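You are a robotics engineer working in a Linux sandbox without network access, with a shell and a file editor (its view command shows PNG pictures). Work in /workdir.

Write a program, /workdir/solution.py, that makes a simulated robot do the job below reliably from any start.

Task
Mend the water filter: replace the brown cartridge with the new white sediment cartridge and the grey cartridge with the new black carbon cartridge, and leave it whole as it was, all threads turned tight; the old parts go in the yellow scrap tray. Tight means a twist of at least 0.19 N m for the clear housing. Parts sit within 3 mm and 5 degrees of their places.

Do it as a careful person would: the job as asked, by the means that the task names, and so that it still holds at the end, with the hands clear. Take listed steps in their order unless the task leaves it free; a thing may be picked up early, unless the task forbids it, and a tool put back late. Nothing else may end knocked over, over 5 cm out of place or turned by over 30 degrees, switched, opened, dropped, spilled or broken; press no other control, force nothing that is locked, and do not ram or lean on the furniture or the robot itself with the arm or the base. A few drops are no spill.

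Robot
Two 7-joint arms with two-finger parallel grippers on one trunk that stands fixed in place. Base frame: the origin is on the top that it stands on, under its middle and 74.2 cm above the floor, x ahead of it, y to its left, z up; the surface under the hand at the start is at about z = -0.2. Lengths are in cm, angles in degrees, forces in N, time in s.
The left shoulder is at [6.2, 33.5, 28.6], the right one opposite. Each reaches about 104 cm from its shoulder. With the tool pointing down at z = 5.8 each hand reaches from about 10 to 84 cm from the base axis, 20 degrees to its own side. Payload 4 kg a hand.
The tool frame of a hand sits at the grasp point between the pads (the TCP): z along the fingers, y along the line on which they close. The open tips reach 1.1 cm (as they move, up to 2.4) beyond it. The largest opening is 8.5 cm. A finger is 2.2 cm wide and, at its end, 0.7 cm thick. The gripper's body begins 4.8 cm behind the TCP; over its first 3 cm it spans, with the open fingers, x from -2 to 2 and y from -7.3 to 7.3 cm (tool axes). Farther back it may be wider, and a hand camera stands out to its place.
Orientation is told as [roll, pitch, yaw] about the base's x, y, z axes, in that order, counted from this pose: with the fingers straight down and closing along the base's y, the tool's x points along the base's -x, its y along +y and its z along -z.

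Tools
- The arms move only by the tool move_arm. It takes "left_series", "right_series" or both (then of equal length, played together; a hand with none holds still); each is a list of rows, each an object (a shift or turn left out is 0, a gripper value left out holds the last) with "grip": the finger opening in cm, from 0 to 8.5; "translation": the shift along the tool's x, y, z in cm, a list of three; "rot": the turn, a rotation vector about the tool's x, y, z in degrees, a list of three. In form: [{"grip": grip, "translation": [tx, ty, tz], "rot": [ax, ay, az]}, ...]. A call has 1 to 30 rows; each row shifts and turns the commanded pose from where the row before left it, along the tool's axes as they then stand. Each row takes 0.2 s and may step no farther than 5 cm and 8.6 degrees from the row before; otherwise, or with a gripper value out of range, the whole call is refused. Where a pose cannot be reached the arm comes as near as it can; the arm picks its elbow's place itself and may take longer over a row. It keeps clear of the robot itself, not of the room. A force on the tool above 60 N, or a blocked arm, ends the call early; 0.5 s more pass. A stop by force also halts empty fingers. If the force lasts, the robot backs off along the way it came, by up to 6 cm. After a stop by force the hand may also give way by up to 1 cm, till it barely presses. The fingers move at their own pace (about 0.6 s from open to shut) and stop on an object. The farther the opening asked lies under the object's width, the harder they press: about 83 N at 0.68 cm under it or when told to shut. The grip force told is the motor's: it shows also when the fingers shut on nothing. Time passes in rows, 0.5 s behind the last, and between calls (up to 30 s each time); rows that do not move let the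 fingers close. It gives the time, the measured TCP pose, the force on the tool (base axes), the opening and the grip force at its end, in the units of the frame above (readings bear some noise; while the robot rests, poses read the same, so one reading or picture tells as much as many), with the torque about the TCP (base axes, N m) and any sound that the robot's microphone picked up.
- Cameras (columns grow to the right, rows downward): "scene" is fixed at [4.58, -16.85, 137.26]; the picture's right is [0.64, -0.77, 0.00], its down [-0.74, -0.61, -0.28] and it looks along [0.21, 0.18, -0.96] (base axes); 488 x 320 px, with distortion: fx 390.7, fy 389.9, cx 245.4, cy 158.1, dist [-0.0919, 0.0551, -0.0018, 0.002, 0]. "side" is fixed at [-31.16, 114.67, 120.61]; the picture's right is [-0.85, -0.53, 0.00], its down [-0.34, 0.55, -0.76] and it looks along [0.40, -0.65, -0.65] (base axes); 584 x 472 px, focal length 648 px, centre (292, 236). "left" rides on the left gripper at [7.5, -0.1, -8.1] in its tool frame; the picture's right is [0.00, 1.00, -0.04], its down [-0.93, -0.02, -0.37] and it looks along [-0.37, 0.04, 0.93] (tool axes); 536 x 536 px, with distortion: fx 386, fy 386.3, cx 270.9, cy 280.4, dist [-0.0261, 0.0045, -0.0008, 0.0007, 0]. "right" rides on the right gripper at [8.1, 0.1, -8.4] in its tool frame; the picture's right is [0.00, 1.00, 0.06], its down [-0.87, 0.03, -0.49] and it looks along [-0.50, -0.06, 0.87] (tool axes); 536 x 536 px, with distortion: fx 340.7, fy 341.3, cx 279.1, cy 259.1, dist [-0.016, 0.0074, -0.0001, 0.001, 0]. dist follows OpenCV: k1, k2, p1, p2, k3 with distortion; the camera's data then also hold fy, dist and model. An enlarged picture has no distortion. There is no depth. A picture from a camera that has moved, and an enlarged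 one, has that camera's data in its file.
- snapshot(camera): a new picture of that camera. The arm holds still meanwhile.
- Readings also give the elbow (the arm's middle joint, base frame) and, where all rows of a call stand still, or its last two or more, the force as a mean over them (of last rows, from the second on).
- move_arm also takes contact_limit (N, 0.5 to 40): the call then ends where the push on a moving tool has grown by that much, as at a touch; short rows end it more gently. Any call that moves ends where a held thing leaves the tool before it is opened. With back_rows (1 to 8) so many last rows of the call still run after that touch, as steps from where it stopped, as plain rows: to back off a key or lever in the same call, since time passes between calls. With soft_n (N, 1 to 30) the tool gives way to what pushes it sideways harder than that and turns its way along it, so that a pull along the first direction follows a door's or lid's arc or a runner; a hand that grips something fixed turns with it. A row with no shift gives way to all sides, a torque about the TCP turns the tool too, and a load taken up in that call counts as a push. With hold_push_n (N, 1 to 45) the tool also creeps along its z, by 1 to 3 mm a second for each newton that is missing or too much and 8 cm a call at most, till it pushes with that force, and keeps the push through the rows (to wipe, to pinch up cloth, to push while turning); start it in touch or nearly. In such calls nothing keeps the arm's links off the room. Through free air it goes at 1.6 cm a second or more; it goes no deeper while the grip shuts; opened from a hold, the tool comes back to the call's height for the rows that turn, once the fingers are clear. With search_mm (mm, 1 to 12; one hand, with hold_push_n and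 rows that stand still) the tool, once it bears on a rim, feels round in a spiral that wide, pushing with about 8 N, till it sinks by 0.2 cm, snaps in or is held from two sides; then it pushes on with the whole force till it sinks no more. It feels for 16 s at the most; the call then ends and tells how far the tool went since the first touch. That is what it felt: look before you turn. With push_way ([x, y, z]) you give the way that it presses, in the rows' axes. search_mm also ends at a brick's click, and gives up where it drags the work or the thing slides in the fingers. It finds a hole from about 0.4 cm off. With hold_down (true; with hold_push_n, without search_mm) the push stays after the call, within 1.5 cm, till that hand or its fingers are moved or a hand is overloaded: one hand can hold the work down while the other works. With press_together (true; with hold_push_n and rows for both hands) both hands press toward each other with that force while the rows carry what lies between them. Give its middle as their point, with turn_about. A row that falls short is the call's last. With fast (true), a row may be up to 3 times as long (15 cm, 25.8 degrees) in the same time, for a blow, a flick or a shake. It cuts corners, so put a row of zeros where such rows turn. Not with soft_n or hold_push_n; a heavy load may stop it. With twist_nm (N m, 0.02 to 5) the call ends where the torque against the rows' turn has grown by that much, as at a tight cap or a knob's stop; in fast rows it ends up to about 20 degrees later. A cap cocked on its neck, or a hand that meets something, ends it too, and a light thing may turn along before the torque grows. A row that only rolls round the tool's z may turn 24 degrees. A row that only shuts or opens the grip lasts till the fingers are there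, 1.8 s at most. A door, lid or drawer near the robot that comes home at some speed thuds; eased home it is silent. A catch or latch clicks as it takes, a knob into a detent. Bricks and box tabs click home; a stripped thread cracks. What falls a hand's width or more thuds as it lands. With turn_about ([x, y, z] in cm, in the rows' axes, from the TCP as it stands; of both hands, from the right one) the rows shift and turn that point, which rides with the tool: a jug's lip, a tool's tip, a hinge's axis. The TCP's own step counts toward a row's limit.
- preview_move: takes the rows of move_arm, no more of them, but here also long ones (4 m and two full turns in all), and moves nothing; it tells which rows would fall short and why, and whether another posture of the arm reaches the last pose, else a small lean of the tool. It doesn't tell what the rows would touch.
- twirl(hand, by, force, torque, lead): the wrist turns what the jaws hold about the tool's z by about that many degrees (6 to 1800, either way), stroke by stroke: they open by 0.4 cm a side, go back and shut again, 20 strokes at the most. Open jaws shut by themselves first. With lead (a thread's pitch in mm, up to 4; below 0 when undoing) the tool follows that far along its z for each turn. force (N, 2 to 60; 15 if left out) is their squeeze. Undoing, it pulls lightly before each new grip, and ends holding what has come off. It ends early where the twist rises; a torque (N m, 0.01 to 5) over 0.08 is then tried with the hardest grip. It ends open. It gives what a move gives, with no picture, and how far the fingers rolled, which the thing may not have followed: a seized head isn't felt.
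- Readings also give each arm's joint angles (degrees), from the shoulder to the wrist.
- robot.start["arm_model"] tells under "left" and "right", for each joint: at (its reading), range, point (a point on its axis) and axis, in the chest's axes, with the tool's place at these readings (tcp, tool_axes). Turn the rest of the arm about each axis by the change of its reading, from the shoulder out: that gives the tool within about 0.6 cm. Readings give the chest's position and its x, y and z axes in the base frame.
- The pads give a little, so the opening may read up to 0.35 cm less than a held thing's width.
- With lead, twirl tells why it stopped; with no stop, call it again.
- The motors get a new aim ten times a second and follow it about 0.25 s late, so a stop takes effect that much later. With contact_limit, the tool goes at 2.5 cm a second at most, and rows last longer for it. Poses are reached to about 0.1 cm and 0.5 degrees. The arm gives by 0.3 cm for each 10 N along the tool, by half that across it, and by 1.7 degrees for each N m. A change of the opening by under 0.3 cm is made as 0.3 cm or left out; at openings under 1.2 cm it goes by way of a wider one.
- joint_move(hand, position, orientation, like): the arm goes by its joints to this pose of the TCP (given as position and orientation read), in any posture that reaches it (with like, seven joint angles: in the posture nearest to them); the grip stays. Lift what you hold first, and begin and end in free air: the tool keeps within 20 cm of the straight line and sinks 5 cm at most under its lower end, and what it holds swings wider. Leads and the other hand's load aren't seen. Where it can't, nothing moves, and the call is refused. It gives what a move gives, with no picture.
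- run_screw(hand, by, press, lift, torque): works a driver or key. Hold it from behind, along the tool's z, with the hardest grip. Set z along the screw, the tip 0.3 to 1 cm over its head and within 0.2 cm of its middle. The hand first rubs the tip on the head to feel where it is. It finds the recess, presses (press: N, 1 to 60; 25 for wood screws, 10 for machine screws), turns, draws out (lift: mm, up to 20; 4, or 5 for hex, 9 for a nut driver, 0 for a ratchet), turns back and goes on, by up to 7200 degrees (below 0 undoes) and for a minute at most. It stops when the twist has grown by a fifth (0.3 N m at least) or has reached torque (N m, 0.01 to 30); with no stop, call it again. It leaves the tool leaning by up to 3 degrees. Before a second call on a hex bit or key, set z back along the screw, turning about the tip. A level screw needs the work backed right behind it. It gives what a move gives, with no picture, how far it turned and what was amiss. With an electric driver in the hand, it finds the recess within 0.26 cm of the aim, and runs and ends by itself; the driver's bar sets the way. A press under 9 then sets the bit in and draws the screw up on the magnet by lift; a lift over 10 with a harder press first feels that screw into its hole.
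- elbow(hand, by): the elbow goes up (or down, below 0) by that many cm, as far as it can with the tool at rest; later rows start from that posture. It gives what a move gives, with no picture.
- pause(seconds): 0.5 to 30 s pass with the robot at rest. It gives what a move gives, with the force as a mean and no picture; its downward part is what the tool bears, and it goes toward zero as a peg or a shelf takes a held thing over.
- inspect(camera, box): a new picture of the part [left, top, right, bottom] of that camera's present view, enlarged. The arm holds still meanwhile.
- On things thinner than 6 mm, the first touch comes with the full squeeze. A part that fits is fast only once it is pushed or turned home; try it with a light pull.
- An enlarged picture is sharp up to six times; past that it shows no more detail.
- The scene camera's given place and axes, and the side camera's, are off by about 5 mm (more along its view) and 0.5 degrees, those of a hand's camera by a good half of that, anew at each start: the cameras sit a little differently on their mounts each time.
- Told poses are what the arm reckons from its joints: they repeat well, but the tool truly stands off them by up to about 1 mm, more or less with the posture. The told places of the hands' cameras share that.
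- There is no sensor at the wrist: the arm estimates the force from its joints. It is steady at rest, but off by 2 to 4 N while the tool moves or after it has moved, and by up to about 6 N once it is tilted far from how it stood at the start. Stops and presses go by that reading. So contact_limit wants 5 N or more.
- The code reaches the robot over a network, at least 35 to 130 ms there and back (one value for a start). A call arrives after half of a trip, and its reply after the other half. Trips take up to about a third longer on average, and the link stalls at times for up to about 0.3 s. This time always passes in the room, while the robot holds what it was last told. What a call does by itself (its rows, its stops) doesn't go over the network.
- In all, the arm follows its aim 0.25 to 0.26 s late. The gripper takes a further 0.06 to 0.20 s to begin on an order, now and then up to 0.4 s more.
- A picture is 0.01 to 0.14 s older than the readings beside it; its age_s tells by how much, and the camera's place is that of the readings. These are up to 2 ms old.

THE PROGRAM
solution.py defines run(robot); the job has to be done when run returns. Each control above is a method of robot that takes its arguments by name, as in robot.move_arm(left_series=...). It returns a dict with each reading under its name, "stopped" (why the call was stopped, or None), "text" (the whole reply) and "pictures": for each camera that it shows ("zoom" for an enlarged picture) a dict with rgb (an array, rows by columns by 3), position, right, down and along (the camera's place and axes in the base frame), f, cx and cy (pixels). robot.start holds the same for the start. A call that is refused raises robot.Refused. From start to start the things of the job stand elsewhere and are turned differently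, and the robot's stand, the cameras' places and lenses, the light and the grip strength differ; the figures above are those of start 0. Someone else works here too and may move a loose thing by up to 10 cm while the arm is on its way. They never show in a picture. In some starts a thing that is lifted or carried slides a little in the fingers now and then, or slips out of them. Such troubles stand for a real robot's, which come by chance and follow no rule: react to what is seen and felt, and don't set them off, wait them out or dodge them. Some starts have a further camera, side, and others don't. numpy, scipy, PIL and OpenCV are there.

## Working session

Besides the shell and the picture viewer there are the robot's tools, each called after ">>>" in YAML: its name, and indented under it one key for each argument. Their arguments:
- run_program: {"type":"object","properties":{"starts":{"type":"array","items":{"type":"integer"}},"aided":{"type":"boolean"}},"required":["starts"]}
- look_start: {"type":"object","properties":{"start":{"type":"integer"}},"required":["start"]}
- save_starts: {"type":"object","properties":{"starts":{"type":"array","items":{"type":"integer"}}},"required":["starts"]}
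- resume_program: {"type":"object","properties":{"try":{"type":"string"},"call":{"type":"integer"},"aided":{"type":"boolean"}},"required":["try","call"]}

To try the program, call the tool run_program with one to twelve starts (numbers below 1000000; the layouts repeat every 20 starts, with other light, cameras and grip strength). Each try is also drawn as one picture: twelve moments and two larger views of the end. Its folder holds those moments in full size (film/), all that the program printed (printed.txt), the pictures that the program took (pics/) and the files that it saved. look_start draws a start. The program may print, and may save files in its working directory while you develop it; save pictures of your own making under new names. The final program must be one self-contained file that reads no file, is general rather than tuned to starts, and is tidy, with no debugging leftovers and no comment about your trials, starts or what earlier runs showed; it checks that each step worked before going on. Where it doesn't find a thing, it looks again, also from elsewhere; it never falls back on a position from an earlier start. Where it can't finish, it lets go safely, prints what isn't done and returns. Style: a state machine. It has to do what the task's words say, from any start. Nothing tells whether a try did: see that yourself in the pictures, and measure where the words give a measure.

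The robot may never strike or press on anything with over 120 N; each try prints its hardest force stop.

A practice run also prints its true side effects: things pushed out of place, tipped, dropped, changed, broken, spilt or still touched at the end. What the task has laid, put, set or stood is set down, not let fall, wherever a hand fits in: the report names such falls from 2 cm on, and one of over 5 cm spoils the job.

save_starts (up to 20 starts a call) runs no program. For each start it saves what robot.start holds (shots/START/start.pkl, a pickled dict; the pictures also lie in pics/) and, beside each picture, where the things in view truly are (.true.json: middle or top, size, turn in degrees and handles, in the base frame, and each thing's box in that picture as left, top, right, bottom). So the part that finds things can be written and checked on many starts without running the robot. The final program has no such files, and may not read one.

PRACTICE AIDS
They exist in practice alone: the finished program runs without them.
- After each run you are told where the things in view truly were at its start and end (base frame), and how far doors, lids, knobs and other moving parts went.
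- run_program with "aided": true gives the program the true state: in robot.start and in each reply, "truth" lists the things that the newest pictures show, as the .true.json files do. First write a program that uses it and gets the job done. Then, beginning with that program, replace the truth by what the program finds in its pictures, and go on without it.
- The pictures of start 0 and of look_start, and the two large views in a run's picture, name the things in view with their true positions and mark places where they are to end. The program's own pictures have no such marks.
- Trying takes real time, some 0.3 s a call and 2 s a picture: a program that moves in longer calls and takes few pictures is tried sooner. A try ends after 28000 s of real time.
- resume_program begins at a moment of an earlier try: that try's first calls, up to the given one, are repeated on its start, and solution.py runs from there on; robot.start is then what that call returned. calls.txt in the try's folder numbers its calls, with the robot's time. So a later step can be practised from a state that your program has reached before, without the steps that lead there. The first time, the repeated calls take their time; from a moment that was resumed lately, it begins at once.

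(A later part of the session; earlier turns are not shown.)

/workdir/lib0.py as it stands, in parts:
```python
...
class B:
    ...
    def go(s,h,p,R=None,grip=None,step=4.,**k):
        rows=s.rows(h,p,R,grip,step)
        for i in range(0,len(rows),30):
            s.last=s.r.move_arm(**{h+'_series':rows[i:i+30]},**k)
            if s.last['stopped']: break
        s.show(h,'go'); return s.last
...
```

```bash
cd /workdir; cat > vd.py <<'E'
import pickle,sys,glob,cv2,numpy as np
def mont(I,n=5,W=1500,out='view/a.png'):
    J=[]
    for i in I:
        k=536/max(i.shape[:2]); i=cv2.resize(i,None,fx=k,fy=k,interpolation=cv2.INTER_LINEAR)
        if i.ndim==2: i=np.dstack([i]*3)
        c=np.zeros((536,536,3),np.uint8); c[:i.shape[0],:i.shape[1]]=i[:536,:536]; J.append(c)
    while len(J)%n: J.append(J[0]*0)
    M=np.vstack([np.hstack(J[i:i+n]) for i in range(0,len(J),n)])
    k=min(1,W/M.shape[1]); cv2.imwrite(out,cv2.resize(M,None,fx=k,fy=k,interpolation=cv2.INTER_AREA)[:,:,::-1])
if __name__=='__main__':
    D=pickle.load(open(glob.glob('runs/'+sys.argv[1]+'/data.pkl')[0],'rb'))
    mont([p['rgb'] for k in sys.argv[2:] for c,p,r in D[k]],4,1400)
E
python3 vd.py 012_start7 survey cal_left
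```

```text
(no output)
```

View /workdir/view/a.png

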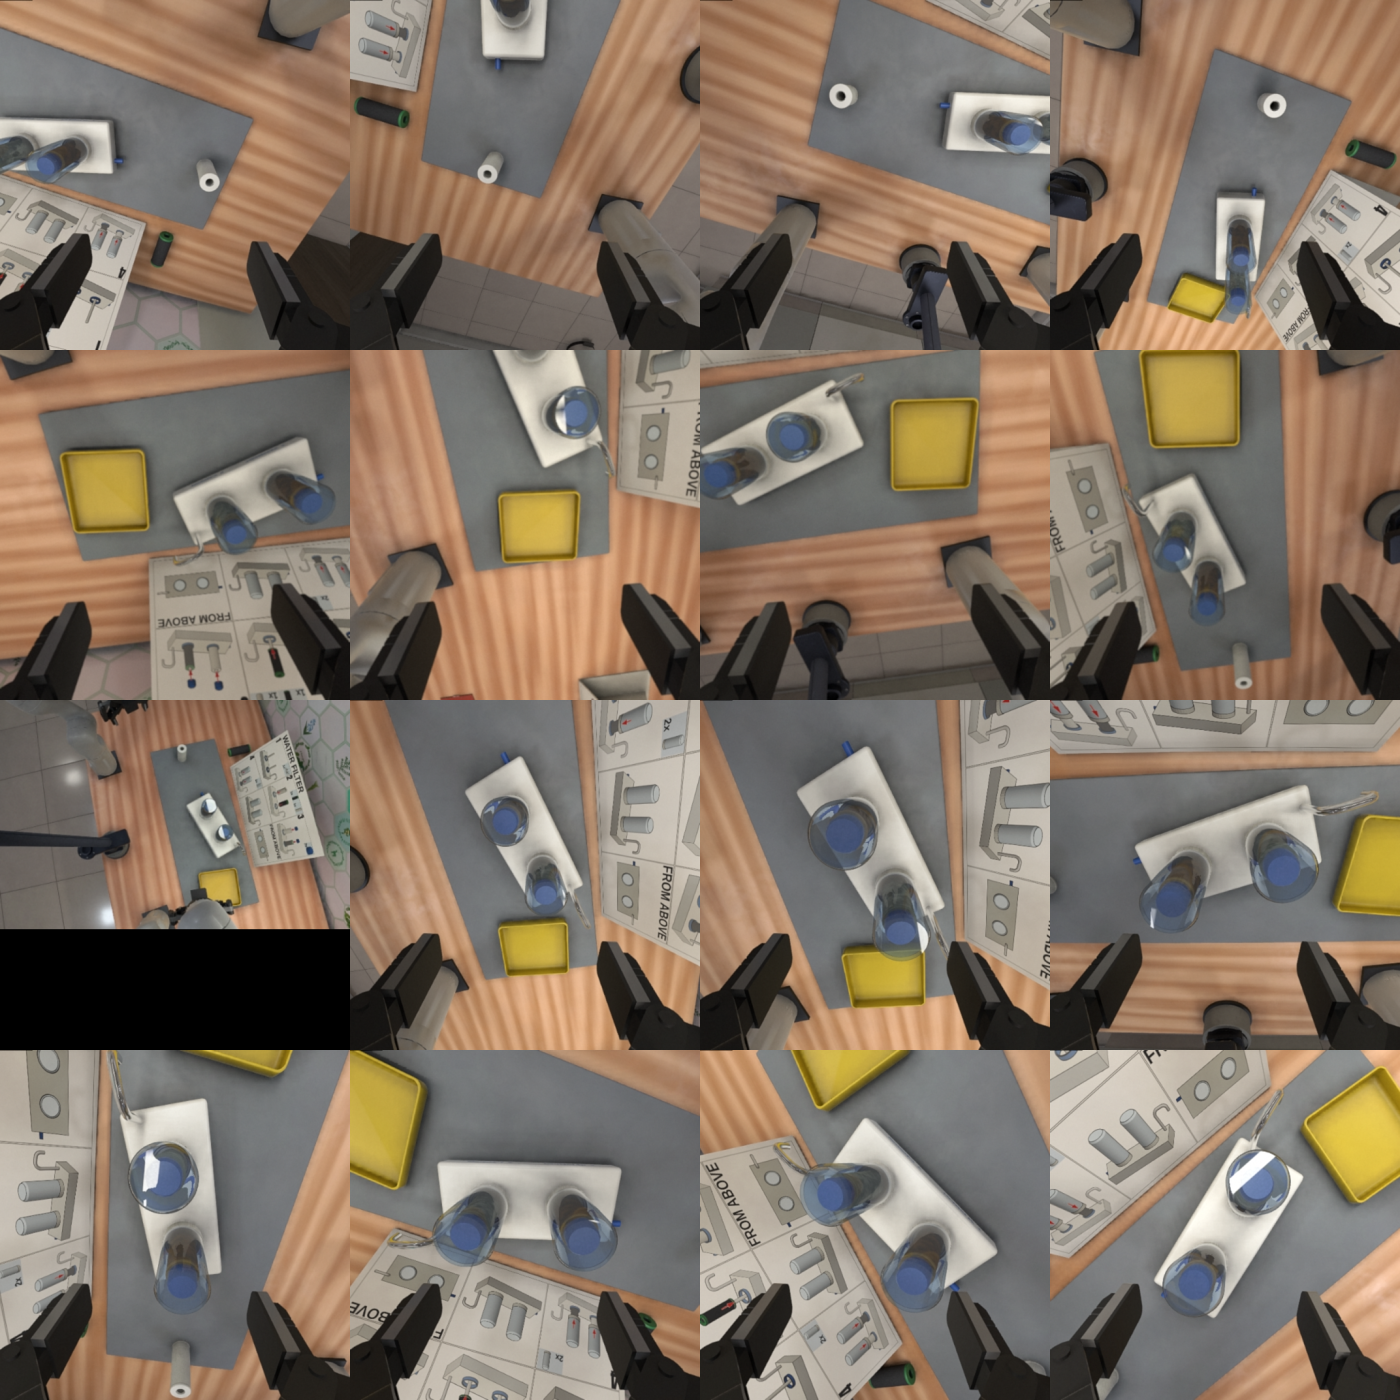

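>>> run_program:
  starts: [100,101,102,105,106,111,114,115,116,130]
  aided: true

```text
start 100: the program ran to its end; ended at 106 s after 51 calls; force stops 0; side effects: none; picture: runs/013_start100/film.png
truly, at the start (base frame, cm): white sediment cartridge middle [32.7, 34.4, 5.2], turned -34.0 degrees; black carbon cartridge middle [51.3, 29.2, 4.2], turned -144.0 degrees; blue end cap middle [36.8, 7.7, 14.2], turned -87.0 degrees; clear housing middle [36.8, 7.7, 10.5], turned 164.0 degrees; blue end cap middle [37.3, -2.5, 14.2], turned -87.0 degrees; clear housing middle [37.3, -2.5, 10.4], turned -18.0 degrees; brown cartridge middle [36.8, 7.7, 8.9], turned -87.0 degrees; grey cartridge middle [37.3, -2.5, 8.9], turned -87.0 degrees; scrap top [30.2, -20.8, 1.2], turned 71.0 degrees; water filter leaflet middle [55.3, 0.5, 13.1], turned -94.0 degrees; water filter base middle [37.1, 1.5, 7.7], turned -87.0 degrees; yellow scrap tray middle [30.2, -20.8, 2.0], turned 71.0 degrees; grey board middle [30.7, 3.5, 0.3], turned -94.0 degrees
truly, at the end (base frame, cm): white sediment cartridge middle [32.7, 34.4, 5.2], turned -34.0 degrees; black carbon cartridge middle [51.3, 29.2, 4.2], turned -144.0 degrees; blue end cap middle [36.8, 7.7, 14.2], turned -87.0 degrees; clear housing middle [36.8, 7.7, 10.5], turned 164.0 degrees; blue end cap middle [37.3, -2.5, 14.2], turned -87.0 degrees; clear housing middle [37.3, -2.5, 10.4], turned -18.0 degrees; brown cartridge middle [36.8, 7.7, 8.9], turned -87.0 degrees; grey cartridge middle [37.3, -2.5, 8.9], turned -87.0 degrees; scrap top [30.2, -20.8, 1.2], turned 71.0 degrees; yellow scrap tray middle [30.2, -20.8, 2.0], turned 71.0 degrees; grey board middle [30.7, 3.5, 0.3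], turned -94.0 degrees
real 86.04180979728699

start 101: the program ran to its end; ended at 107 s after 51 calls; force stops 0; side effects: none; picture: runs/013_start101/film.png
truly, at the start (base frame, cm): white sediment cartridge middle [27.1, 4.6, 5.3], turned 62.0 degrees; black carbon cartridge middle [26.4, 25.9, 4.3], turned -172.0 degrees; blue end cap middle [35.5, -5.6, 15.0], turned -95.0 degrees; clear housing middle [35.5, -5.6, 10.9], turned 18.0 degrees; blue end cap middle [34.6, -16.4, 15.0], turned -95.0 degrees; clear housing middle [34.6, -16.4, 10.8], turned -50.0 degrees; brown cartridge middle [35.5, -5.6, 9.2], turned -95.0 degrees; grey cartridge middle [34.6, -16.4, 9.2], turned -95.0 degrees; scrap top [27.3, -38.5, 0.9], turned 87.0 degrees; water filter leaflet middle [56.5, -11.4, 12.8], turned -92.0 degrees; yellow scrap tray middle [27.3, -38.5, 1.8], turned 87.0 degrees; water filter base middle [35.0, -12.1, 7.9], turned -95.0 degrees; grey board middle [29.6, -11.8, 0.1], turned -93.0 degrees
truly, at the end (base frame, cm): white sediment cartridge middle [27.1, 4.6, 5.3], turned 62.0 degrees; black carbon cartridge middle [26.4, 25.9, 4.3], turned -172.0 degrees; blue end cap middle [35.5, -5.6, 15.0], turned -95.0 degrees; clear housing middle [35.5, -5.6, 10.9], turned 18.0 degrees; blue end cap middle [34.6, -16.4, 15.0], turned -95.0 degrees; clear housing middle [34.6, -16.4, 10.8], turned -50.0 degrees; brown cartridge middle [35.5, -5.6, 9.2], turned -95.0 degrees; grey cartridge middle [34.6, -16.4, 9.2], turned -95.0 degrees; scrap top [27.3, -38.5, 0.9], turned 87.0 degrees; yellow scrap tray middle [27.3, -38.5, 1.8], turned 87.0 degrees; water filter base middle [35.0, -12.1, 7.9], turned -95.0 degrees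; grey board middle [29.6, -11.8, 0.1], turned -93.0 degrees
real 88.41450095176697

start 102: the program ran to its end; ended at 103 s after 51 calls; force stops 0; side effects: none; picture: runs/013_start102/film.png
truly, at the start (base frame, cm): white sediment cartridge middle [49.9, 30.6, 4.7], turned -167.0 degrees; black carbon cartridge middle [38.3, 20.7, 5.7], turned 11.0 degrees; blue end cap middle [39.9, -0.8, 15.4], turned -87.0 degrees; clear housing middle [39.9, -0.8, 11.2], turned -87.0 degrees; blue end cap middle [40.5, -11.8, 15.4], turned -87.0 degrees; clear housing middle [40.5, -11.8, 11.2], turned -45.0 degrees; brown cartridge middle [39.9, -0.8, 9.6], turned -87.0 degrees; grey cartridge middle [40.5, -11.8, 9.6], turned -87.0 degrees; scrap top [33.7, -33.2, 1.3], turned 97.0 degrees; water filter leaflet middle [59.9, -6.9, 13.2], turned -86.0 degrees; water filter base middle [40.3, -7.4, 8.4], turned -87.0 degrees; yellow scrap tray middle [33.7, -33.2, 2.3], turned 97.0 degrees; grey board middle [33.5, -8.0, 0.4], turned -86.0 degrees
truly, at the end (base frame, cm): white sediment cartridge middle [49.9, 30.6, 4.7], turned -167.0 degrees; black carbon cartridge middle [38.3, 20.7, 5.7], turned 11.0 degrees; blue end cap middle [39.9, -0.8, 15.4], turned -87.0 degrees; clear housing middle [39.9, -0.8, 11.2], turned -87.0 degrees; blue end cap middle [40.5, -11.8, 15.4], turned -87.0 degrees; clear housing middle [40.5, -11.8, 11.2], turned -45.0 degrees; brown cartridge middle [39.9, -0.8, 9.6], turned -87.0 degrees; grey cartridge middle [40.5, -11.8, 9.6], turned -87.0 degrees; scrap top [33.7, -33.2, 1.3], turned 97.0 degrees; yellow scrap tray middle [33.7, -33.2, 2.3], turned 97.0 degrees; grey board middle [33.5,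 -8.0, 0.4], turned -86.0 degrees; water filter base middle [40.3, -7.4, 8.4], turned -87.0 degrees
real 86.03788757324219

start 105: the program ran to its end; ended at 99 s after 51 calls; force stops 0; side effects: none; picture: runs/013_start105/film.png
truly, at the start (base frame, cm): white sediment cartridge middle [30.1, 18.8, 5.3], turned -41.0 degrees; black carbon cartridge middle [29.9, 31.0, 5.3], turned 83.0 degrees; blue end cap middle [33.5, 3.5, 15.2], turned -92.0 degrees; clear housing middle [33.5, 3.5, 11.1], turned 80.0 degrees; blue end cap middle [33.1, -7.6, 15.2], turned -92.0 degrees; clear housing middle [33.1, -7.6, 10.9], turned -92.0 degrees; brown cartridge middle [33.5, 3.5, 9.3], turned -92.0 degrees; grey cartridge middle [33.1, -7.6, 9.3], turned -92.0 degrees; scrap top [25.4, -28.9, 0.8], turned 93.0 degrees; water filter leaflet middle [52.8, -2.7, 12.7], turned -92.0 degrees; water filter base middle [33.3, -3.2, 8.0], turned -92.0 degrees; yellow scrap tray middle [25.4, -28.9, 1.6], turned 93.0 degrees; grey board middle [27.8, -1.9, 0.0], turned -92.0 degrees
truly, at the end (base frame, cm): white sediment cartridge middle [30.1, 18.8, 5.3], turned -41.0 degrees; black carbon cartridge middle [29.9, 31.0, 5.3], turned 83.0 degrees; blue end cap middle [33.5, 3.5, 15.2], turned -92.0 degrees; clear housing middle [33.5, 3.5, 11.1], turned 80.0 degrees; blue end cap middle [33.1, -7.6, 15.2], turned -92.0 degrees; clear housing middle [33.1, -7.6, 10.9], turned -92.0 degrees; brown cartridge middle [33.5, 3.5, 9.3], turned -92.0 degrees; grey cartridge middle [33.1, -7.6, 9.3], turned -92.0 degrees; scrap top [25.4, -28.9, 0.8], turned 93.0 degrees; yellow scrap tray middle [25.4, -28.9, 1.6], turned 93.0 degrees; water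 filter base middle [33.3, -3.2, 8.0], turned -92.0 degrees
real 82.46948575973511

start 106: the program ran to its end; ended at 101 s after 51 calls; force stops 0; side effects: none; picture: runs/013_start106/film.png
truly, at the start (base frame, cm): white sediment cartridge middle [34.2, 21.2, 5.5], turned 145.0 degrees; black carbon cartridge middle [56.9, 37.3, 1.7], turned 130.0 degrees; blue end cap middle [38.6, 6.9, 14.8], turned -90.0 degrees; clear housing middle [38.6, 6.9, 10.8], turned -90.0 degrees; blue end cap middle [38.6, -3.7, 14.8], turned -90.0 degrees; clear housing middle [38.6, -3.7, 10.8], turned -90.0 degrees; brown cartridge middle [38.6, 6.9, 9.3], turned -90.0 degrees; grey cartridge middle [38.6, -3.7, 9.3], turned -90.0 degrees; scrap top [31.2, -20.7, 1.3], turned 67.0 degrees; water filter base middle [38.6, 0.5, 8.0], turned -90.0 degrees; yellow scrap tray middle [31.2, -20.7, 2.1], turned 67.0 degrees; grey board middle [34.5, 2.1, 0.4], turned -96.0 degrees; water filter leaflet middle [60.8, 3.4, 13.2], turned -97.0 degrees
truly, at the end (base frame, cm): white sediment cartridge middle [34.2, 21.2, 5.5], turned 145.0 degrees; black carbon cartridge middle [56.9, 37.3, 1.7], turned 130.0 degrees; blue end cap middle [38.6, 6.9, 14.8], turned -90.0 degrees; clear housing middle [38.6, 6.9, 10.8], turned -90.0 degrees; blue end cap middle [38.6, -3.7, 14.8], turned -90.0 degrees; clear housing middle [38.6, -3.7, 10.8], turned -90.0 degrees; brown cartridge middle [38.6, 6.9, 9.3], turned -90.0 degrees; grey cartridge middle [38.6, -3.7, 9.3], turned -90.0 degrees; scrap top [31.2, -20.7, 1.3], turned 67.0 degrees; yellow scrap tray middle [31.2, -20.7, 2.1], turned 67.0 degrees
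real 81.62723970413208

start 111: the program ran to its end; ended at 104 s after 51 calls; force stops 0; side effects: none; picture: runs/013_start111/film.png
truly, at the start (base frame, cm): white sediment cartridge middle [39.5, 25.6, 5.9], turned -76.0 degrees; black carbon cartridge middle [29.2, 10.2, 5.9], turned -28.0 degrees; blue end cap middle [39.4, 0.7, 16.3], turned -100.0 degrees; clear housing middle [39.4, 0.7, 11.9], turned -18.0 degrees; blue end cap middle [37.3, -10.8, 16.3], turned -100.0 degrees; clear housing middle [37.3, -10.8, 12.0], turned 107.0 degrees; brown cartridge middle [39.4, 0.7, 10.1], turned -100.0 degrees; grey cartridge middle [37.3, -10.8, 10.1], turned -100.0 degrees; scrap top [33.4, -31.2, 1.2], turned 75.0 degrees; water filter base middle [38.1, -6.3, 8.7], turned -100.0 degrees; water filter leaflet middle [57.6, -8.6, 13.1], turned -92.0 degrees; yellow scrap tray middle [33.4, -31.2, 2.0], turned 75.0 degrees; grey board middle [32.2, -5.8, 0.3], turned -91.0 degrees
truly, at the end (base frame, cm): white sediment cartridge middle [39.5, 25.6, 5.9], turned -76.0 degrees; black carbon cartridge middle [29.2, 10.2, 5.9], turned -28.0 degrees; blue end cap middle [39.4, 0.7, 16.3], turned -100.0 degrees; clear housing middle [39.4, 0.7, 11.9], turned -18.0 degrees; blue end cap middle [37.3, -10.8, 16.3], turned -100.0 degrees; clear housing middle [37.3, -10.8, 12.0], turned 107.0 degrees; brown cartridge middle [39.4, 0.7, 10.1], turned -100.0 degrees; grey cartridge middle [37.3, -10.8, 10.1], turned -100.0 degrees; scrap top [33.4, -31.2, 1.2], turned 75.0 degrees; yellow scrap tray middle [33.4, -31.2, 2.0], turned 75.0 degrees; water filter base middle [38.1, -6.3, 8.7], turned -100.0 degrees; grey board middle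 [32.2, -5.8, 0.3], turned -91.0 degrees
real 83.61766839027405

start 114: the program ran to its end; ended at 104 s after 51 calls; force stops 0; side effects: none; picture: runs/013_start114/film.png
truly, at the start (base frame, cm): white sediment cartridge middle [48.3, 23.9, 4.8], turned 145.0 degrees; black carbon cartridge middle [19.7, 27.6, 5.8], turned 139.0 degrees; blue end cap middle [34.7, 5.5, 16.2], turned -104.0 degrees; clear housing middle [34.7, 5.5, 11.8], turned 13.0 degrees; blue end cap middle [31.9, -5.8, 16.2], turned -104.0 degrees; clear housing middle [31.9, -5.8, 11.7], turned -104.0 degrees; brown cartridge middle [34.7, 5.5, 10.1], turned -104.0 degrees; grey cartridge middle [31.9, -5.8, 10.1], turned -104.0 degrees; scrap top [30.7, -26.9, 1.2], turned 97.0 degrees; water filter leaflet middle [54.0, -4.9, 13.1], turned -88.0 degrees; water filter base middle [33.0, -1.4, 8.7], turned -104.0 degrees; yellow scrap tray middle [30.7, -26.9, 2.0], turned 97.0 degrees; grey board middle [27.6, -2.4, 0.3], turned -86.0 degrees
truly, at the end (base frame, cm): white sediment cartridge middle [48.3, 23.9, 4.8], turned 145.0 degrees; black carbon cartridge middle [19.7, 27.6, 5.8], turned 139.0 degrees; blue end cap middle [34.7, 5.5, 16.2], turned -104.0 degrees; clear housing middle [34.7, 5.5, 11.8], turned 13.0 degrees; blue end cap middle [31.9, -5.8, 16.2], turned -104.0 degrees; clear housing middle [31.9, -5.8, 11.7], turned -104.0 degrees; brown cartridge middle [34.7, 5.5, 10.1], turned -104.0 degrees; grey cartridge middle [31.9, -5.8, 10.1], turned -104.0 degrees; scrap top [30.7, -26.9, 1.2], turned 97.0 degrees; yellow scrap tray middle [30.7, -26.9, 2.0], turned 97.0 degrees
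real 82.10856890678406

start 115: the program ran to its end; ended at 103 s after 51 calls; force stops 0; side effects: none; picture: runs/013_start115/film.png
truly, at the start (base frame, cm): white sediment cartridge middle [33.4, 24.6, 5.7], turned -130.0 degrees; black carbon cartridge middle [44.4, 24.0, 5.7], turned -137.0 degrees; blue end cap middle [40.3, 3.7, 15.8], turned -70.0 degrees; clear housing middle [40.3, 3.7, 11.6], turned 139.0 degrees; blue end cap middle [44.2, -7.1, 15.8], turned -70.0 degrees; clear housing middle [44.2, -7.1, 11.4], turned -70.0 degrees; brown cartridge middle [40.3, 3.7, 9.8], turned -70.0 degrees; grey cartridge middle [44.2, -7.1, 9.8], turned -70.0 degrees; scrap top [35.8, -23.0, 1.1], turned 164.0 degrees; water filter base middle [42.6, -2.8, 8.5], turned -70.0 degrees; grey board middle [35.8, 0.2, 0.2], turned -87.0 degrees; water filter leaflet middle [62.6, 4.1, 13.0], turned -87.0 degrees; yellow scrap tray middle [35.8, -23.0, 2.0], turned 164.0 degrees
truly, at the end (base frame, cm): white sediment cartridge middle [33.4, 24.6, 5.7], turned -130.0 degrees; black carbon cartridge middle [44.4, 24.0, 5.7], turned -137.0 degrees; blue end cap middle [40.3, 3.7, 15.8], turned -70.0 degrees; clear housing middle [40.3, 3.7, 11.6], turned 139.0 degrees; blue end cap middle [44.2, -7.1, 15.8], turned -70.0 degrees; clear housing middle [44.2, -7.1, 11.4], turned -70.0 degrees; brown cartridge middle [40.3, 3.7, 9.8], turned -70.0 degrees; grey cartridge middle [44.2, -7.1, 9.8], turned -70.0 degrees; scrap top [35.8, -23.0, 1.1], turned 164.0 degrees; yellow scrap tray middle [35.8, -23.0, 2.0], turned 164.0 degrees
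real 88.78791332244873

start 116: the program ran to its end; ended at 116 s after 51 calls; force stops 0; side effects: none; picture: runs/013_start116/film.png
truly, at the start (base frame, cm): white sediment cartridge middle [38.7, 3.9, 4.7], turned -163.0 degrees; black carbon cartridge middle [33.6, 13.0, 4.7], turned -76.0 degrees; blue end cap middle [35.7, -10.2, 14.4], turned -95.0 degrees; clear housing middle [35.7, -10.2, 10.4], turned 150.0 degrees; blue end cap middle [34.7, -21.0, 14.4], turned -95.0 degrees; clear housing middle [34.7, -21.0, 10.2], turned -95.0 degrees; brown cartridge middle [35.7, -10.2, 8.6], turned -95.0 degrees; grey cartridge middle [34.7, -21.0, 8.6], turned -95.0 degrees; scrap top [27.8, -39.9, 0.4], turned -7.0 degrees; water filter leaflet middle [57.9, -13.6, 12.3], turned -93.0 degrees; yellow scrap tray middle [27.8, -39.9, 1.2], turned -7.0 degrees; water filter base middle [35.1, -16.8, 7.3], turned -95.0 degrees; grey board middle [31.9, -14.6, -0.5], turned -95.0 degrees
truly, at the end (base frame, cm): white sediment cartridge middle [38.7, 3.9, 4.7], turned -163.0 degrees; black carbon cartridge middle [33.6, 13.0, 4.7], turned -76.0 degrees; blue end cap middle [35.7, -10.2, 14.4], turned -95.0 degrees; clear housing middle [35.7, -10.2, 10.4], turned 150.0 degrees; blue end cap middle [34.7, -21.0, 14.4], turned -95.0 degrees; clear housing middle [34.7, -21.0, 10.2], turned -95.0 degrees; brown cartridge middle [35.7, -10.2, 8.6], turned -95.0 degrees; grey cartridge middle [34.7, -21.0, 8.6], turned -95.0 degrees; scrap top [27.8, -39.9, 0.4], turned -7.0 degrees; yellow scrap tray middle [27.8, -39.9, 1.2], turned -7.0 degrees; water filter base middle [35.1, -16.8, 7.3], turned -95.0 degrees; grey board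 middle [31.9, -14.6, -0.5], turned -95.0 degrees
real 92.22143316268921

start 130: the program ran to its end; ended at 99 s after 51 calls; force stops 0; side effects: none; picture: runs/013_start130/film.png
truly, at the start (base frame, cm): white sediment cartridge middle [19.8, -2.6, 4.8], turned -137.0 degrees; black carbon cartridge middle [23.1, 11.6, 4.8], turned 44.0 degrees; blue end cap middle [42.9, 4.1, 14.1], turned 3.0 degrees; clear housing middle [42.9, 4.1, 10.0], turned 3.0 degrees; blue end cap middle [53.3, 4.8, 14.1], turned 3.0 degrees; clear housing middle [53.3, 4.8, 10.0], turned 3.0 degrees; brown cartridge middle [42.9, 4.1, 8.6], turned 3.0 degrees; grey cartridge middle [53.3, 4.8, 8.6], turned 3.0 degrees; scrap top [75.5, -3.6, 0.7], turned -22.0 degrees; water filter leaflet middle [51.5, 24.5, 12.5], turned -8.0 degrees; water filter base middle [49.2, 4.5, 7.3], turned 3.0 degrees; grey board middle [49.9, -1.9, -0.2], turned -7.0 degrees
truly, at the end (base frame, cm): white sediment cartridge middle [19.8, -2.6, 4.8], turned -137.0 degrees; black carbon cartridge middle [23.1, 11.6, 4.8], turned 44.0 degrees; blue end cap middle [42.9, 4.1, 14.1], turned 3.0 degrees; clear housing middle [42.9, 4.1, 10.0], turned 3.0 degrees; blue end cap middle [53.3, 4.8, 14.1], turned 3.0 degrees; clear housing middle [53.3, 4.8, 10.0], turned 3.0 degrees; brown cartridge middle [42.9, 4.1, 8.6], turned 3.0 degrees; grey cartridge middle [53.3, 4.8, 8.6], turned 3.0 degrees; scrap top [75.5, -3.6, 0.7], turned -22.0 degrees; water filter leaflet middle [51.5, 24.5, 12.5], turned -8.0 degrees; water filter base middle [49.2, 4.5, 7.3], turned 3.0 degrees
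real 83.99023914337158
```

```bash
cd /workdir; cat > src/a_head.py <<'E'
"""Mend the water filter: swap both cartridges, scrap the old ones and close the filter again.

Lengths are in cm, angles in degrees and forces in N, in the base frame unless said otherwise.
"""
from dataclasses import dataclass, field, replace
from itertools import combinations, product

import cv2
import numpy as np
from scipy.optimize import least_squares
from scipy.spatial.transform import Rotation

UP = np.array([0.0, 0.0, 1.0])
FINGERS_DOWN = np.diag([-1.0, 1.0, -1.0])

# The filter's design at scale 1; its true scale is measured from the spacing of its seats.
SEAT_SPACING = 10.2
BASE_SIZE = (22.4, 10.2, 3.7)
POST_HEIGHT = 10.1
RING_RADIUS, RING_HEIGHT = 2.25, 0.8
THREAD_PITCH = 0.3
TRAY_SIDE, TRAY_HEIGHT = 13.6, 2.5
LEAFLET_WIDTH, LEAFLET_HEIGHT, LEAFLET_LEAN, LEAFLET_DEPTH = 42.0, 26.5, 13.5, 19.3
BOARD_THICKNESS = 1.0


class Setback(Exception):
    """A step did not work out; the state machine takes stock and tries again."""


# ---------------------------------------------------------------- geometry

def unit(v):
    return v / np.maximum(np.linalg.norm(v, axis=-1, keepdims=True), 1e-9)


def heading(degrees):
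    return np.array([np.cos(np.radians(degrees)), np.sin(np.radians(degrees)), 0.0])


def bearing(v):
    return float(np.degrees(np.arctan2(v[1], v[0])))


def level_distance(a, b):
    return float(np.hypot(a[0] - b[0], a[1] - b[1]))


def at_height(point, z):
    return np.array([point[0], point[1], z])


def turn(axis, degrees):
    return Rotation.from_rotvec(np.radians(degrees) * np.asarray(axis, float)).as_matrix()


def tool_axes(yaw, lean=0.0):
    """Tool axes with the fingers down, then tipped by `lean` about the line that they close on."""
    return turn(UP, yaw) @ FINGERS_DOWN @ turn([0, 1, 0], lean)


def _box_distance(excess):
    return np.linalg.norm(np.maximum(excess, 0), axis=-1) + np.minimum(excess.max(axis=-1), 0)


@dataclass
class Box:
    centre: np.ndarray
    axes: np.ndarray
    size: np.ndarray

    def distance(self, points):
        return _box_distance(np.abs((points - self.centre) @ self.axes) - np.asarray(self.size) / 2)


@dataclass
class Cylinder:
    centre: np.ndarray
    axis: np.ndarray
    radius: float
    height: float

    @property
    def top(self):
        return self.centre + self.axis * self.height / 2

    @property
    def foot(self):
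        return self.centre - self.axis * self.height / 2

    @property
    def upright(self):
        return abs(self.axis[2]) > 0.9

    def distance(self, points):
        offset = points - self.centre
        along = offset @ self.axis
        across = np.linalg.norm(offset - along[..., None] * self.axis, axis=-1)
        return _box_distance(np.stack([across - self.radius, np.abs(along) - self.height / 2], -1))

    def out_of(self, origin, axes):
        """This cylinder, given in a frame with that origin and those axes, in the base frame."""
        return replace(self, centre=origin + axes @ self.centre, axis=axes @ self.axis)

    def into(self, origin, axes):
        return replace(self, centre=(self.centre - origin) @ axes, axis=self.axis @ axes)

    def outline(self, eye, grown=0.0, count=12):
        """Points round the silhouette seen from `eye`: foot arc, side, top arc, side.

        Centre and axis may be stacks of many poses.
        """
        radius, half = self.radius + grown, self.height / 2 + grown
        centre, axis = self.centre[..., None, :], self.axis[..., None, :]
        rise = np.sum((eye - centre) * axis, -1, keepdims=True)
        across = eye - centre - rise * axis + 1e-6
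        facing = unit(across)
        sideways = np.cross(axis, facing)
        tangent = np.arccos(np.minimum(radius / np.linalg.norm(across, axis=-1, keepdims=True), 0.999))
        run = np.linspace(-1, 1, 2 * count + 1)[1::2, None]

        def point(angle, level):
            return centre + level * axis + radius * (np.cos(angle) * facing + np.sin(angle) * sideways)

        def arc(end):
            far_side = np.pi + end * run * (np.pi - tangent)
            return point(np.where(rise * end > half, far_side, -end * run * tangent), end * half)

        return np.concatenate([arc(-1), point(tangent, run * half), arc(1), point(-tangent, -run * half)], -2)

    def circle(self, radius, count=24):
        """Points round a circle on the top face."""
        first = unit(np.cross(self.axis, [0.6, 0.8, 0.1]))
        angle = np.linspace(0, 2 * np.pi, count, endpoint=False)[:, None]
        return self.top + radius * (np.cos(angle) * first + np.sin(angle) * np.cross(self.axis, first))


def standing(foot, radius, height):
    return Cylinder(foot + UP * height / 2, UP, radius, height)


E
cat > src/b_view.py <<'E'
# ---------------------------------------------------------------- pictures

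def ramp(value, low, high):
    return np.clip((value - low) / (high - low), 0, 1)


def fingertip(opening):
    """How far the fingertips reach beyond the TCP."""
    return float(np.sqrt(5.715 ** 2 - (opening / 2 - 0.49) ** 2) - 3.25)


class View:
    """A picture freed of lens distortion and colour cast, and the place it was taken from."""

    def __init__(self, picture, mount=None):
        self.focal = np.array([picture["f"], picture.get("fy", picture["f"])])
        self.middle = np.array([picture["cx"], picture["cy"]]) - 0.5
        lens = np.array([[self.focal[0], 0, self.middle[0]], [0, self.focal[1], self.middle[1]], [0, 0, 1]])
        distortion = np.asarray(picture.get("dist", np.zeros(5)), float)
        rgb = cv2.undistort(np.asarray(picture["rgb"], np.float32) + 8, lens, distortion)
        self.shown = cv2.erode((rgb.min(-1) > 7).astype(np.uint8), np.ones((5, 5)), borderValue=0)
        self.log = np.log(np.maximum(cv2.GaussianBlur(rgb, (0, 0), 0.8), 8))
        cast = np.zeros(3, np.float32)
        pixels = self.log[::4, ::4].reshape(-1, 3)
        for spread in (0.35, 0.2, 0.15):
            grey = pixels[(np.ptp(pixels - cast, axis=1) < spread) & (pixels.mean(1) > 4.3)]
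            if len(grey) > 300:
                cast = np.median(grey - grey.mean(1, keepdims=True), 0)
        self.log -= cast
        self.rgb = np.exp(self.log)
        self.told_origin = np.asarray(picture["position"], float)
        self.told_axes = np.column_stack([picture["right"], picture["down"], picture["along"]])
        self.mount = np.zeros(6) if mount is None else mount
        self._colours = {}

    @property
    def origin(self):
        return self.told_origin + self.told_axes @ self.mount[:3]

    @property
    def axes(self):
        return self.told_axes @ cv2.Rodrigues(np.radians(self.mount[3:]))[0]

    def project(self, points):
        local = (points - self.origin) @ self.axes
        return local[..., :2] / np.maximum(local[..., 2:], 0.1) * self.focal + self.middle

    def sample(self, image, pixels):
        flat = np.clip(pixels, -9, 9999).reshape(-1, 2).astype(np.float32)
        padded = np.concatenate([flat, np.zeros((256 - len(flat) % 256, 2), np.float32)])
        values = cv2.remap(image, padded.reshape(-1, 256, 2), None, cv2.INTER_LINEAR)
        return values.reshape(len(padded), -1)[:len(flat)].reshape(pixels.shape[:-1] + image.shape[2:])

    def shows(self, pixels):
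        return self.sample(self.shown, pixels) > 0

    def look_up(self, colour, points):
        """How much of a colour there is at these points, and whether they are in view."""
        pixels = self.project(points)
        return self.sample(self.colour(colour), pixels), self.shows(pixels)

    def hide_balls(self, centres, radii):
        for centre, radius in zip(centres, radii):
            depth = (centre - self.origin) @ self.axes[:, 2]
            if depth > radius + 2:
                column, row = self.project(centre)
                cv2.circle(self.shown, (int(column), int(row)), int(radius / depth * self.focal[0]) + 2, 0, -1)

    def hide_hull(self, points):
        cv2.fillConvexPoly(self.shown, cv2.convexHull(self.project(points).astype(np.int32)), 0)

    def hide_fingers(self, position, axes, opening):
        tip, gap = fingertip(opening), opening / 2
        for side in (-1, 1):
            pad = [(x, side * (gap + y), tip + z) for x in (-1.3, 1.3) for y in (-0.15, 1.0) for z in (0.2, -4.0)]
            link = [(x, side * (gap + y), tip + z) for x in (-1.6, 1.6)
                    for y, z in ((0.9, -0.8), (0.4, -4.0), (0.4, -7.5), (4.2, -7.5), (3.8, -4.0))]
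            for shape in (pad, link):
                self.hide_hull(position + np.array(shape) @ axes.T)
        self.hide_hull(position + np.array(list(product((-3, 3), (-5, 5), (-4.8, -7)))) @ axes.T)

    def colour(self, name):
        """A map, from 0 to 1, of how well each pixel has the named colour."""
        if name not in self._colours:
            self._colours[name] = self._make_colour(name).astype(np.float32)
        return self._colours[name]

    def _make_colour(self, name):
        red, green, blue = np.moveaxis(self.log, -1, 0)
        light = self.log.mean(-1)
        if name == "blue":
            return ramp(np.minimum(0.6 * (blue - red), blue - green), 0.12, 0.42)
        if name == "green":
            return ramp(green - np.maximum(red, blue), 0.1, 0.35)
        if name == "yellow":
            return ramp(np.minimum(red, green) - blue, 0.6, 1.15) * ramp(light, 3.7, 4.0)
        if name == "neutral":
            return ramp(np.ptp(self.log, axis=-1), 0.38, 0.22)
        if name == "white":
            return self.colour("neutral") * ramp(light, 4.6, 5.4)
        if name == "black":
            return np.maximum(ramp(self.log.max(-1), 4.6, 4.0), self.colour("green"))
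        if name == "brown":
            return ramp(red - blue, 0.0, 0.6)
        if name == "dark":
            return ramp(light, 5.4, 3.0)
        raise KeyError(name)


E
cat > src/c_find.py <<'E'
# ---------------------------------------------------------------- finding things

def grid(centre, reach, step):
    span = np.arange(-reach, reach + step / 2, step)
    return np.asarray(centre, float) + np.array([(x, y, 0.0) for x in span for y in span])


def colour_share(views, colour, points):
    """The mean amount of a colour at each point over the views that show it, and their number."""
    values, shown = map(np.array, zip(*(view.look_up(colour, points) for view in views)))
    return (values * shown).sum(0) / np.maximum(shown.sum(0), 1), shown.sum(0)


def contrast(view, colour, inside, outside):
    """For stacks of point pairs across an outline: how much more colour lies inside, and the share in view."""
    (inner, inner_shown), (outer, outer_shown) = view.look_up(colour, inside), view.look_up(colour, outside)
    shown = inner_shown & outer_shown
    step = np.clip((inner - outer) / 0.3, -1, 1)
    return (step * shown).sum(-1) / np.maximum(shown.sum(-1), 1), shown.mean(-1)


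def pooled(contrasts):
    """One score from several views; an outline that is hardly in view scores low."""
    scores, shares = map(np.array, zip(*contrasts))
    weights = shares ** 2
    return (scores * weights).sum(0) / (weights.sum(0) + 0.3)


def outline_score(views, colour, shape):
    return pooled(contrast(view, colour, shape.outline(view.origin, -0.35, 7), shape.outline(view.origin, 0.5, 7))
                  for view in views)


def best_poses(views, colour, radius, height, centres, axes, most=4):
    """The best few distinct poses of a cylinder among all pairs of these centres and axes."""
    share, seen = colour_share(views, colour, centres)
    centres = centres[np.argsort(-share * np.minimum(seen, 2))[:60000 // len(axes)]]
    centres = centres[colour_share(views, colour, centres)[0] > 0.15]
    if not len(centres):
        return []
    stack = Cylinder(np.repeat(centres, len(axes), 0), np.tile(axes, (len(centres), 1)), radius, height)
    scores = outline_score(views, colour, stack)
    found = []
    while len(found) < most and scores.max() > 0.1:
        best = int(np.argmax(scores))
        found.append((float(scores[best]), Cylinder(stack.centre[best], stack.axis[best], radius, height)))
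        scores[np.linalg.norm(stack.centre - stack.centre[best], axis=1) < 2 * radius] = 0
    return found


def find_edges(view, colour, curve, reach):
    """Where a colour ends, sought across a closed curve: the pixels, their normals and weights."""
    pixels = view.project(curve)
    tangents = unit(np.roll(pixels, -1, 0) - np.roll(pixels, 1, 0))
    normals = tangents[:, ::-1] * [1, -1]
    normals *= np.sign(np.sum(normals * (pixels - pixels.mean(0))))
    span = max(3.0, reach * view.focal[0] / np.linalg.norm(curve.mean(0) - view.origin))
    offsets = np.arange(-round(span) - 4, round(span) + 4.25, 0.5)
    lines = pixels[:, None] + offsets[:, None] * normals[:, None]
    amount, rgb, shown = view.sample(view.colour(colour), lines), view.sample(view.rgb, lines), view.shows(lines)
    offsets = offsets[4:-4]
    fall = (amount[:, :-8] - amount[:, 8:]) * (shown[:, :-8] & shown[:, 8:])
    rough = np.argmax(fall * np.exp(-0.5 * (offsets / span) ** 2), 1)
    change = np.linalg.norm(rgb[:, 2:-6] - rgb[:, 6:-2], axis=-1)
    change *= np.abs(offsets - offsets[rough, None]) <= 2
    peak = np.maximum(change - 0.7 * change.max(1, keepdims=True), 0) + 1e-9
    exact = (peak * offsets).sum(1) / peak.sum(1)
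    weights = ramp(fall[np.arange(len(fall)), rough], 0.04, 0.25) * view.shows(pixels)
    return pixels + exact[:, None] * normals, normals, weights


def fit_curves(curves, spreads, reaches=(0.7, 0.4, 0.2, 0.15)):
    """Shift a model until its curves lie on the pictures' edges.

    `curves(change)` lists (view, colour, closed curve); `spreads` tells how far each entry of the
    change is expected to go. Returns the change and the share of the visible curves found.
    """
    spreads = np.asarray(spreads, float)
    change = np.zeros(len(spreads))
    for reach in reaches:
        edges = [find_edges(view, colour, curve, reach) for view, colour, curve in curves(change)]
        weights = np.concatenate([weight for _, _, weight in edges])

        def misses(trial):
            return np.concatenate([np.sum((view.project(curve) - pixels) * normals, 1)
                                   for (view, _, curve), (pixels, normals, _) in zip(curves(trial), edges)])

        def residuals(trial):
            miss, softness = misses(trial), 4 * reach
            softened = np.sign(miss) * softness * np.sqrt(np.log1p((miss / softness) ** 2))
            return np.concatenate([weights * softened, trial / spreads])

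        change = least_squares(residuals, change, x_scale=spreads, diff_step=None, max_nfev=12).x
    shown = sum(view.shows(view.project(curve)).sum() for view, _, curve in curves(change))
    return change, float(np.sum((weights > 0.3) & (np.abs(misses(change)) < 2)) / max(shown, 12))


def find_seated_caps(views):
    """The two blue caps inside the housings, or None."""
    places = grid([42, 0, 0], 36, 0.6)
    centres = np.concatenate([places + UP * z for z in np.arange(13.0, 17.6, 0.75)])
    found = best_poses(views, "blue", 1.6, 2.0, centres, UP[None], most=6)
    pairs = [(one + other, a, b) for (one, a), (other, b) in combinations(found, 2)
             if min(one, other) > 0.35 and 8.8 < level_distance(a.centre, b.centre) < 13
             and abs(a.centre[2] - b.centre[2]) < 1.6]
    return max(pairs, key=lambda pair: pair[0])[1:] if pairs else None


def fit_seated_caps(views, caps, mounts=()):
    """Refine both caps' places together, and with them the errors of the given camera mounts."""
    known = [mount.copy() for mount in mounts]

    def shapes(change):
        for index, mount in enumerate(mounts):
            mount[:] = known[index] + change[6 + 6 * index:12 + 6 * index]
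        z = np.mean([cap.centre[2] for cap in caps]) + change[4]
        centres = [at_height(cap.centre[:2] + change[2 * i:2 * i + 2], z) for i, cap in enumerate(caps)]
        scale = level_distance(*centres) / SEAT_SPACING
        return [Cylinder(centre, UP, CAP.radius * scale + change[5], CAP.height * scale) for centre in centres]

    def curves(change):
        return [(view, "blue", cap.outline(view.origin)) for cap in shapes(change) for view in views]

    change, support = fit_curves(curves, [0.6] * 5 + [0.05] + [0.3] * 6 * len(mounts))
    return shapes(change), support


def find_tray(views, floor, around, reach):
    """The yellow tray as a box, or None."""
    rim = floor + TRAY_HEIGHT
    run = np.linspace(-0.8, 0.8, 7)
    square = np.array([point for t in run for point in ((t, -1, 0), (t, 1, 0), (-1, t, 0), (1, t, 0))])
    centres = grid(at_height(around, rim - 0.5), reach, 0.7)
    share, seen = colour_share(views, "yellow", centres)
    centres = centres[np.argsort(-share * np.minimum(seen, 2))[:700]]
    best = (0.45, None, None)
    for yaw in range(0, 90, 5):
        edge = square @ turn(UP, yaw).T
        inside, outside = (centres[:, None] + edge * (TRAY_SIDE / 2 + margin) for margin in (-1.0, 1.0))
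        scores = pooled(contrast(view, "yellow", inside, outside) for view in views)
        if scores.max() > best[0]:
            best = (scores.max(), centres[scores > scores.max() - 0.02].mean(0), yaw)
    _, centre, yaw = best
    if centre is None:
        return None
    return Box(at_height(centre, floor + TRAY_HEIGHT / 2), turn(UP, yaw), (TRAY_SIDE, TRAY_SIDE, TRAY_HEIGHT))


def find_leaflet(views, table, base):
    """The middle of the leaflet's foot and the way it leans, or None."""
    slope = np.array([LEAFLET_LEAN, 0, LEAFLET_HEIGHT])
    half = LEAFLET_WIDTH / 2
    inside = [slope * 0.03 + (0, y, 0) for y in np.linspace(1 - half, half - 1, 16)]
    outside = [(-0.8, y, 0) for y in np.linspace(1 - half, half - 1, 16)]
    for side, share in product((-1, 1), np.linspace(0.04, 0.5, 8)):
        inside.append(slope * share + (0, side * (half - 0.8), 0))
        outside.append(slope * share + (0, side * (half + 0.8), 0))
    shifts = np.array(list(product(np.arange(4, 24, 0.8), np.arange(-16, 16, 0.8), [0])))
    best = (0.3, None, None)
    for side, skew in product((90, -90), range(-32, 33, 2)):
        axes = turn(UP, bearing(base.axes[:, 0]) + side + skew)
        feet = at_height(base.centre, table) + shifts @ axes.T
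        inner, outer = (feet[:, None] + np.array(points) @ axes.T for points in (inside, outside))
        scores = pooled(contrast(view, "white", inner, outer) for view in views)
        if scores.max() > best[0]:
            best = (scores.max(), feet[np.argmax(scores)], axes[:, 0])
    return None if best[1] is None else best[1:]


E
cat > dev.py <<'E'
import glob,pickle,time,sys
import numpy as np
np.set_printoptions(precision=2,suppress=True,linewidth=200)
for f in sorted(glob.glob('/workdir/src/[a-y]_*.py')): exec(compile(open(f).read(),f,'exec'))
from vd import mont
def tt(T,name):
    if isinstance(T,dict): T=T['things']
    return [t for t in T if t['name']==name]
def mk(c,p,r,mounts):
    v=View(p,mounts.get(c))
    if c in('left','right'):
        R=Rotation.from_euler('xyz',r[c+'_orientation'],degrees=True).as_matrix()@FINGERS_DOWN
        v.hide_fingers(np.array(r[c+'_position']),R,r[c+'_width'])
    return v
def img(v): return np.clip((v.rgb-8)*(0.6+0.4*v.shown[...,None])+np.array([40,0,0])*(1-v.shown[...,None]),0,255).astype(np.uint8)
def crop(v,curves,pad=25,size=400,base=None):
    P=[v.project(c) for c in curves]; A=np.concatenate(P); c=(A.min(0)+A.max(0))/2; h=np.ptp(A,axis=0).max()/2+pad; k=size/2/h
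    M=np.array([[k,0,size/2-k*c[0]],[0,k,size/2-k*c[1]]]); I=cv2.warpAffine(img(v) if base is None else base,M,(size,size),flags=cv2.INTER_CUBIC)
    for p,col in zip(P,[(255,0,0),(0,255,0),(255,255,0),(255,0,255)]*3):
        for q in p: cv2.circle(I,tuple(np.round(M@[*q,1]).astype(int).tolist()),1,col,-1)
    return I
E
cat > t4.py <<'E'
exec(open('dev.py').read())
class CAP: radius=1.48; height=1.9
I=[]
for f in sorted(glob.glob('runs/01[23]*/data.pkl')):
    D=pickle.load(open(f,'rb')); M={'left':np.zeros(6),'right':np.zeros(6)}; t0=time.time()
    V=[mk(*a,M) for a in D['survey']]
    caps=find_seated_caps(V); t1=time.time()
    TC=np.array([t['centre'] for t in tt(D['truth'],'blue end cap')])
    err=lambda caps:np.concatenate([c.centre-TC[np.argmin(np.linalg.norm(TC-c.centre,axis=1))] for c in caps])
    C=[mk(*a,M) for a in D['cal_left']+D['cal_right']]
    caps1,s1=fit_seated_caps(V[:8],caps,list(M.values())); m1=np.concatenate(list(M.values()))
    for m in M.values(): m[:]=0
    caps2,s=fit_seated_caps(C+V[:8],caps,list(M.values())); t2=time.time()
    print(f[9:17],err(caps1),err(caps2),round(s,2),round(caps2[0].radius/caps2[0].height*1.9,2),M['left'],np.abs(m1-np.concatenate(list(M.values()))).max().round(2),round(t1-t0,1),round(t2-t1,1))
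    I+=[crop(C[3],[caps2[0].outline(C[3].origin)])]
mont(I+[img(C[0])],5,1400)
E
python3 t4.py
```

```text
start10/ [-0.02  0.08  0.64  0.   -0.01  0.64] [ 0.05  0.09 -0.04  0.04  0.02 -0.04] 0.86 1.45 [ 0.13 -0.32  0.49  0.19 -0.03 -0.08] 0.67 0.4 5.9
start4/d [ 0.13  0.01  0.16  0.12 -0.02  0.16] [ 0.04  0.09 -0.23  0.04  0.01 -0.23] 0.88 1.43 [ 0.33 -0.25  0.13  0.21 -0.34  0.19] 0.5 0.3 5.8
start7/d [ 0.02  0.02  0.07 -0.03  0.    0.07] [ 0.03 -0.02 -0.21  0.01 -0.1  -0.21] 0.93 1.42 [ 0.38  0.22  0.51  0.18 -0.1   0.11] 0.42 0.3 5.8
start9/d [ 0.1  -0.07 -0.15  0.12 -0.1  -0.15] [ 0.05  0.02 -0.12  0.06 -0.04 -0.12] 0.93 1.45 [-0.05 -0.2  -0.07  0.28 -0.01  0.35] 0.24 0.3 5.9
start100 [ 0.01 -0.09 -0.05 -0.01 -0.11 -0.05] [ 0.01  0.01 -0.22 -0.03 -0.07 -0.22] 0.94 1.45 [ 0.04 -0.22 -0.05  0.46 -0.14 -0.18] 0.22 0.3 6.3
start101 [ 0.03  0.01 -0.28  0.01  0.02 -0.28] [-0.01  0.   -0.34 -0.04  0.03 -0.34] 0.92 1.45 [ 0.12 -0.05  0.3   0.12  0.24 -0.18] 0.29 0.3 6.0
start102 [ 0.08 -0.13 -0.49  0.06 -0.08 -0.49] [ 0.01 -0.04 -0.34  0.01  0.03 -0.34] 0.94 1.45 [ 0.12 -0.15 -0.19  0.08 -0.24 -0.48] 0.24 0.3 5.9
start105 [0.02 0.04 0.08 0.1  0.01 0.08] [-0.02 -0.09  0.01  0.05 -0.05  0.01] 0.91 1.43 [-0.21 -0.09  0.2   0.38  0.14  0.13] 0.24 0.3 5.8
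start106 [-0.01 -0.05 -0.48  0.03 -0.12 -0.48] [-0.04  0.06 -0.31  0.   -0.06 -0.31] 0.93 1.42 [-0.03 -0.24 -0.13 -0.09  0.06 -0.27] 0.29 0.3 5.6
start111 [-0.18 -0.12 -0.06 -0.16 -0.12 -0.06] [-0.09 -0.06 -0.29 -0.07 -0.07 -0.29] 0.88 1.46 [-0.08 -0.14 -0.08 -0.02 -0.19  0.06] 0.19 0.3 6.1
start114 [ 0.07 -0.05  0.11  0.09 -0.01  0.11] [ 0.06 -0.02 -0.3   0.06 -0.04 -0.3 ] 0.91 1.45 [-0.    0.03  0.17  0.26  0.36  0.6 ] 0.43 0.3 6.1
start115 [-0.03 -0.09 -0.25 -0.02  0.02 -0.25] [-0.01 -0.03 -0.12  0.    0.05 -0.12] 0.92 1.44 [-0.15  0.16  0.13  0.07  0.18 -0.06] 0.26 0.3 5.5
start116 [ 0.11  0.03 -0.74  0.06 -0.01 -0.74] [ 0.05 -0.05 -0.33  0.07  0.03 -0.33] 0.93 1.44 [ 0.26 -0.09  0.18 -0.32 -0.41  0.4 ] 0.38 0.3 5.9
start130 [-0.13  0.09 -0.05 -0.17  0.01 -0.05] [-0.04  0.02 -0.26 -0.05 -0.04 -0.26] 0.9 1.46 [-0.07 -0.04 -0.46  0.46  0.11 -0.1 ] 0.45 0.3 5.6
```

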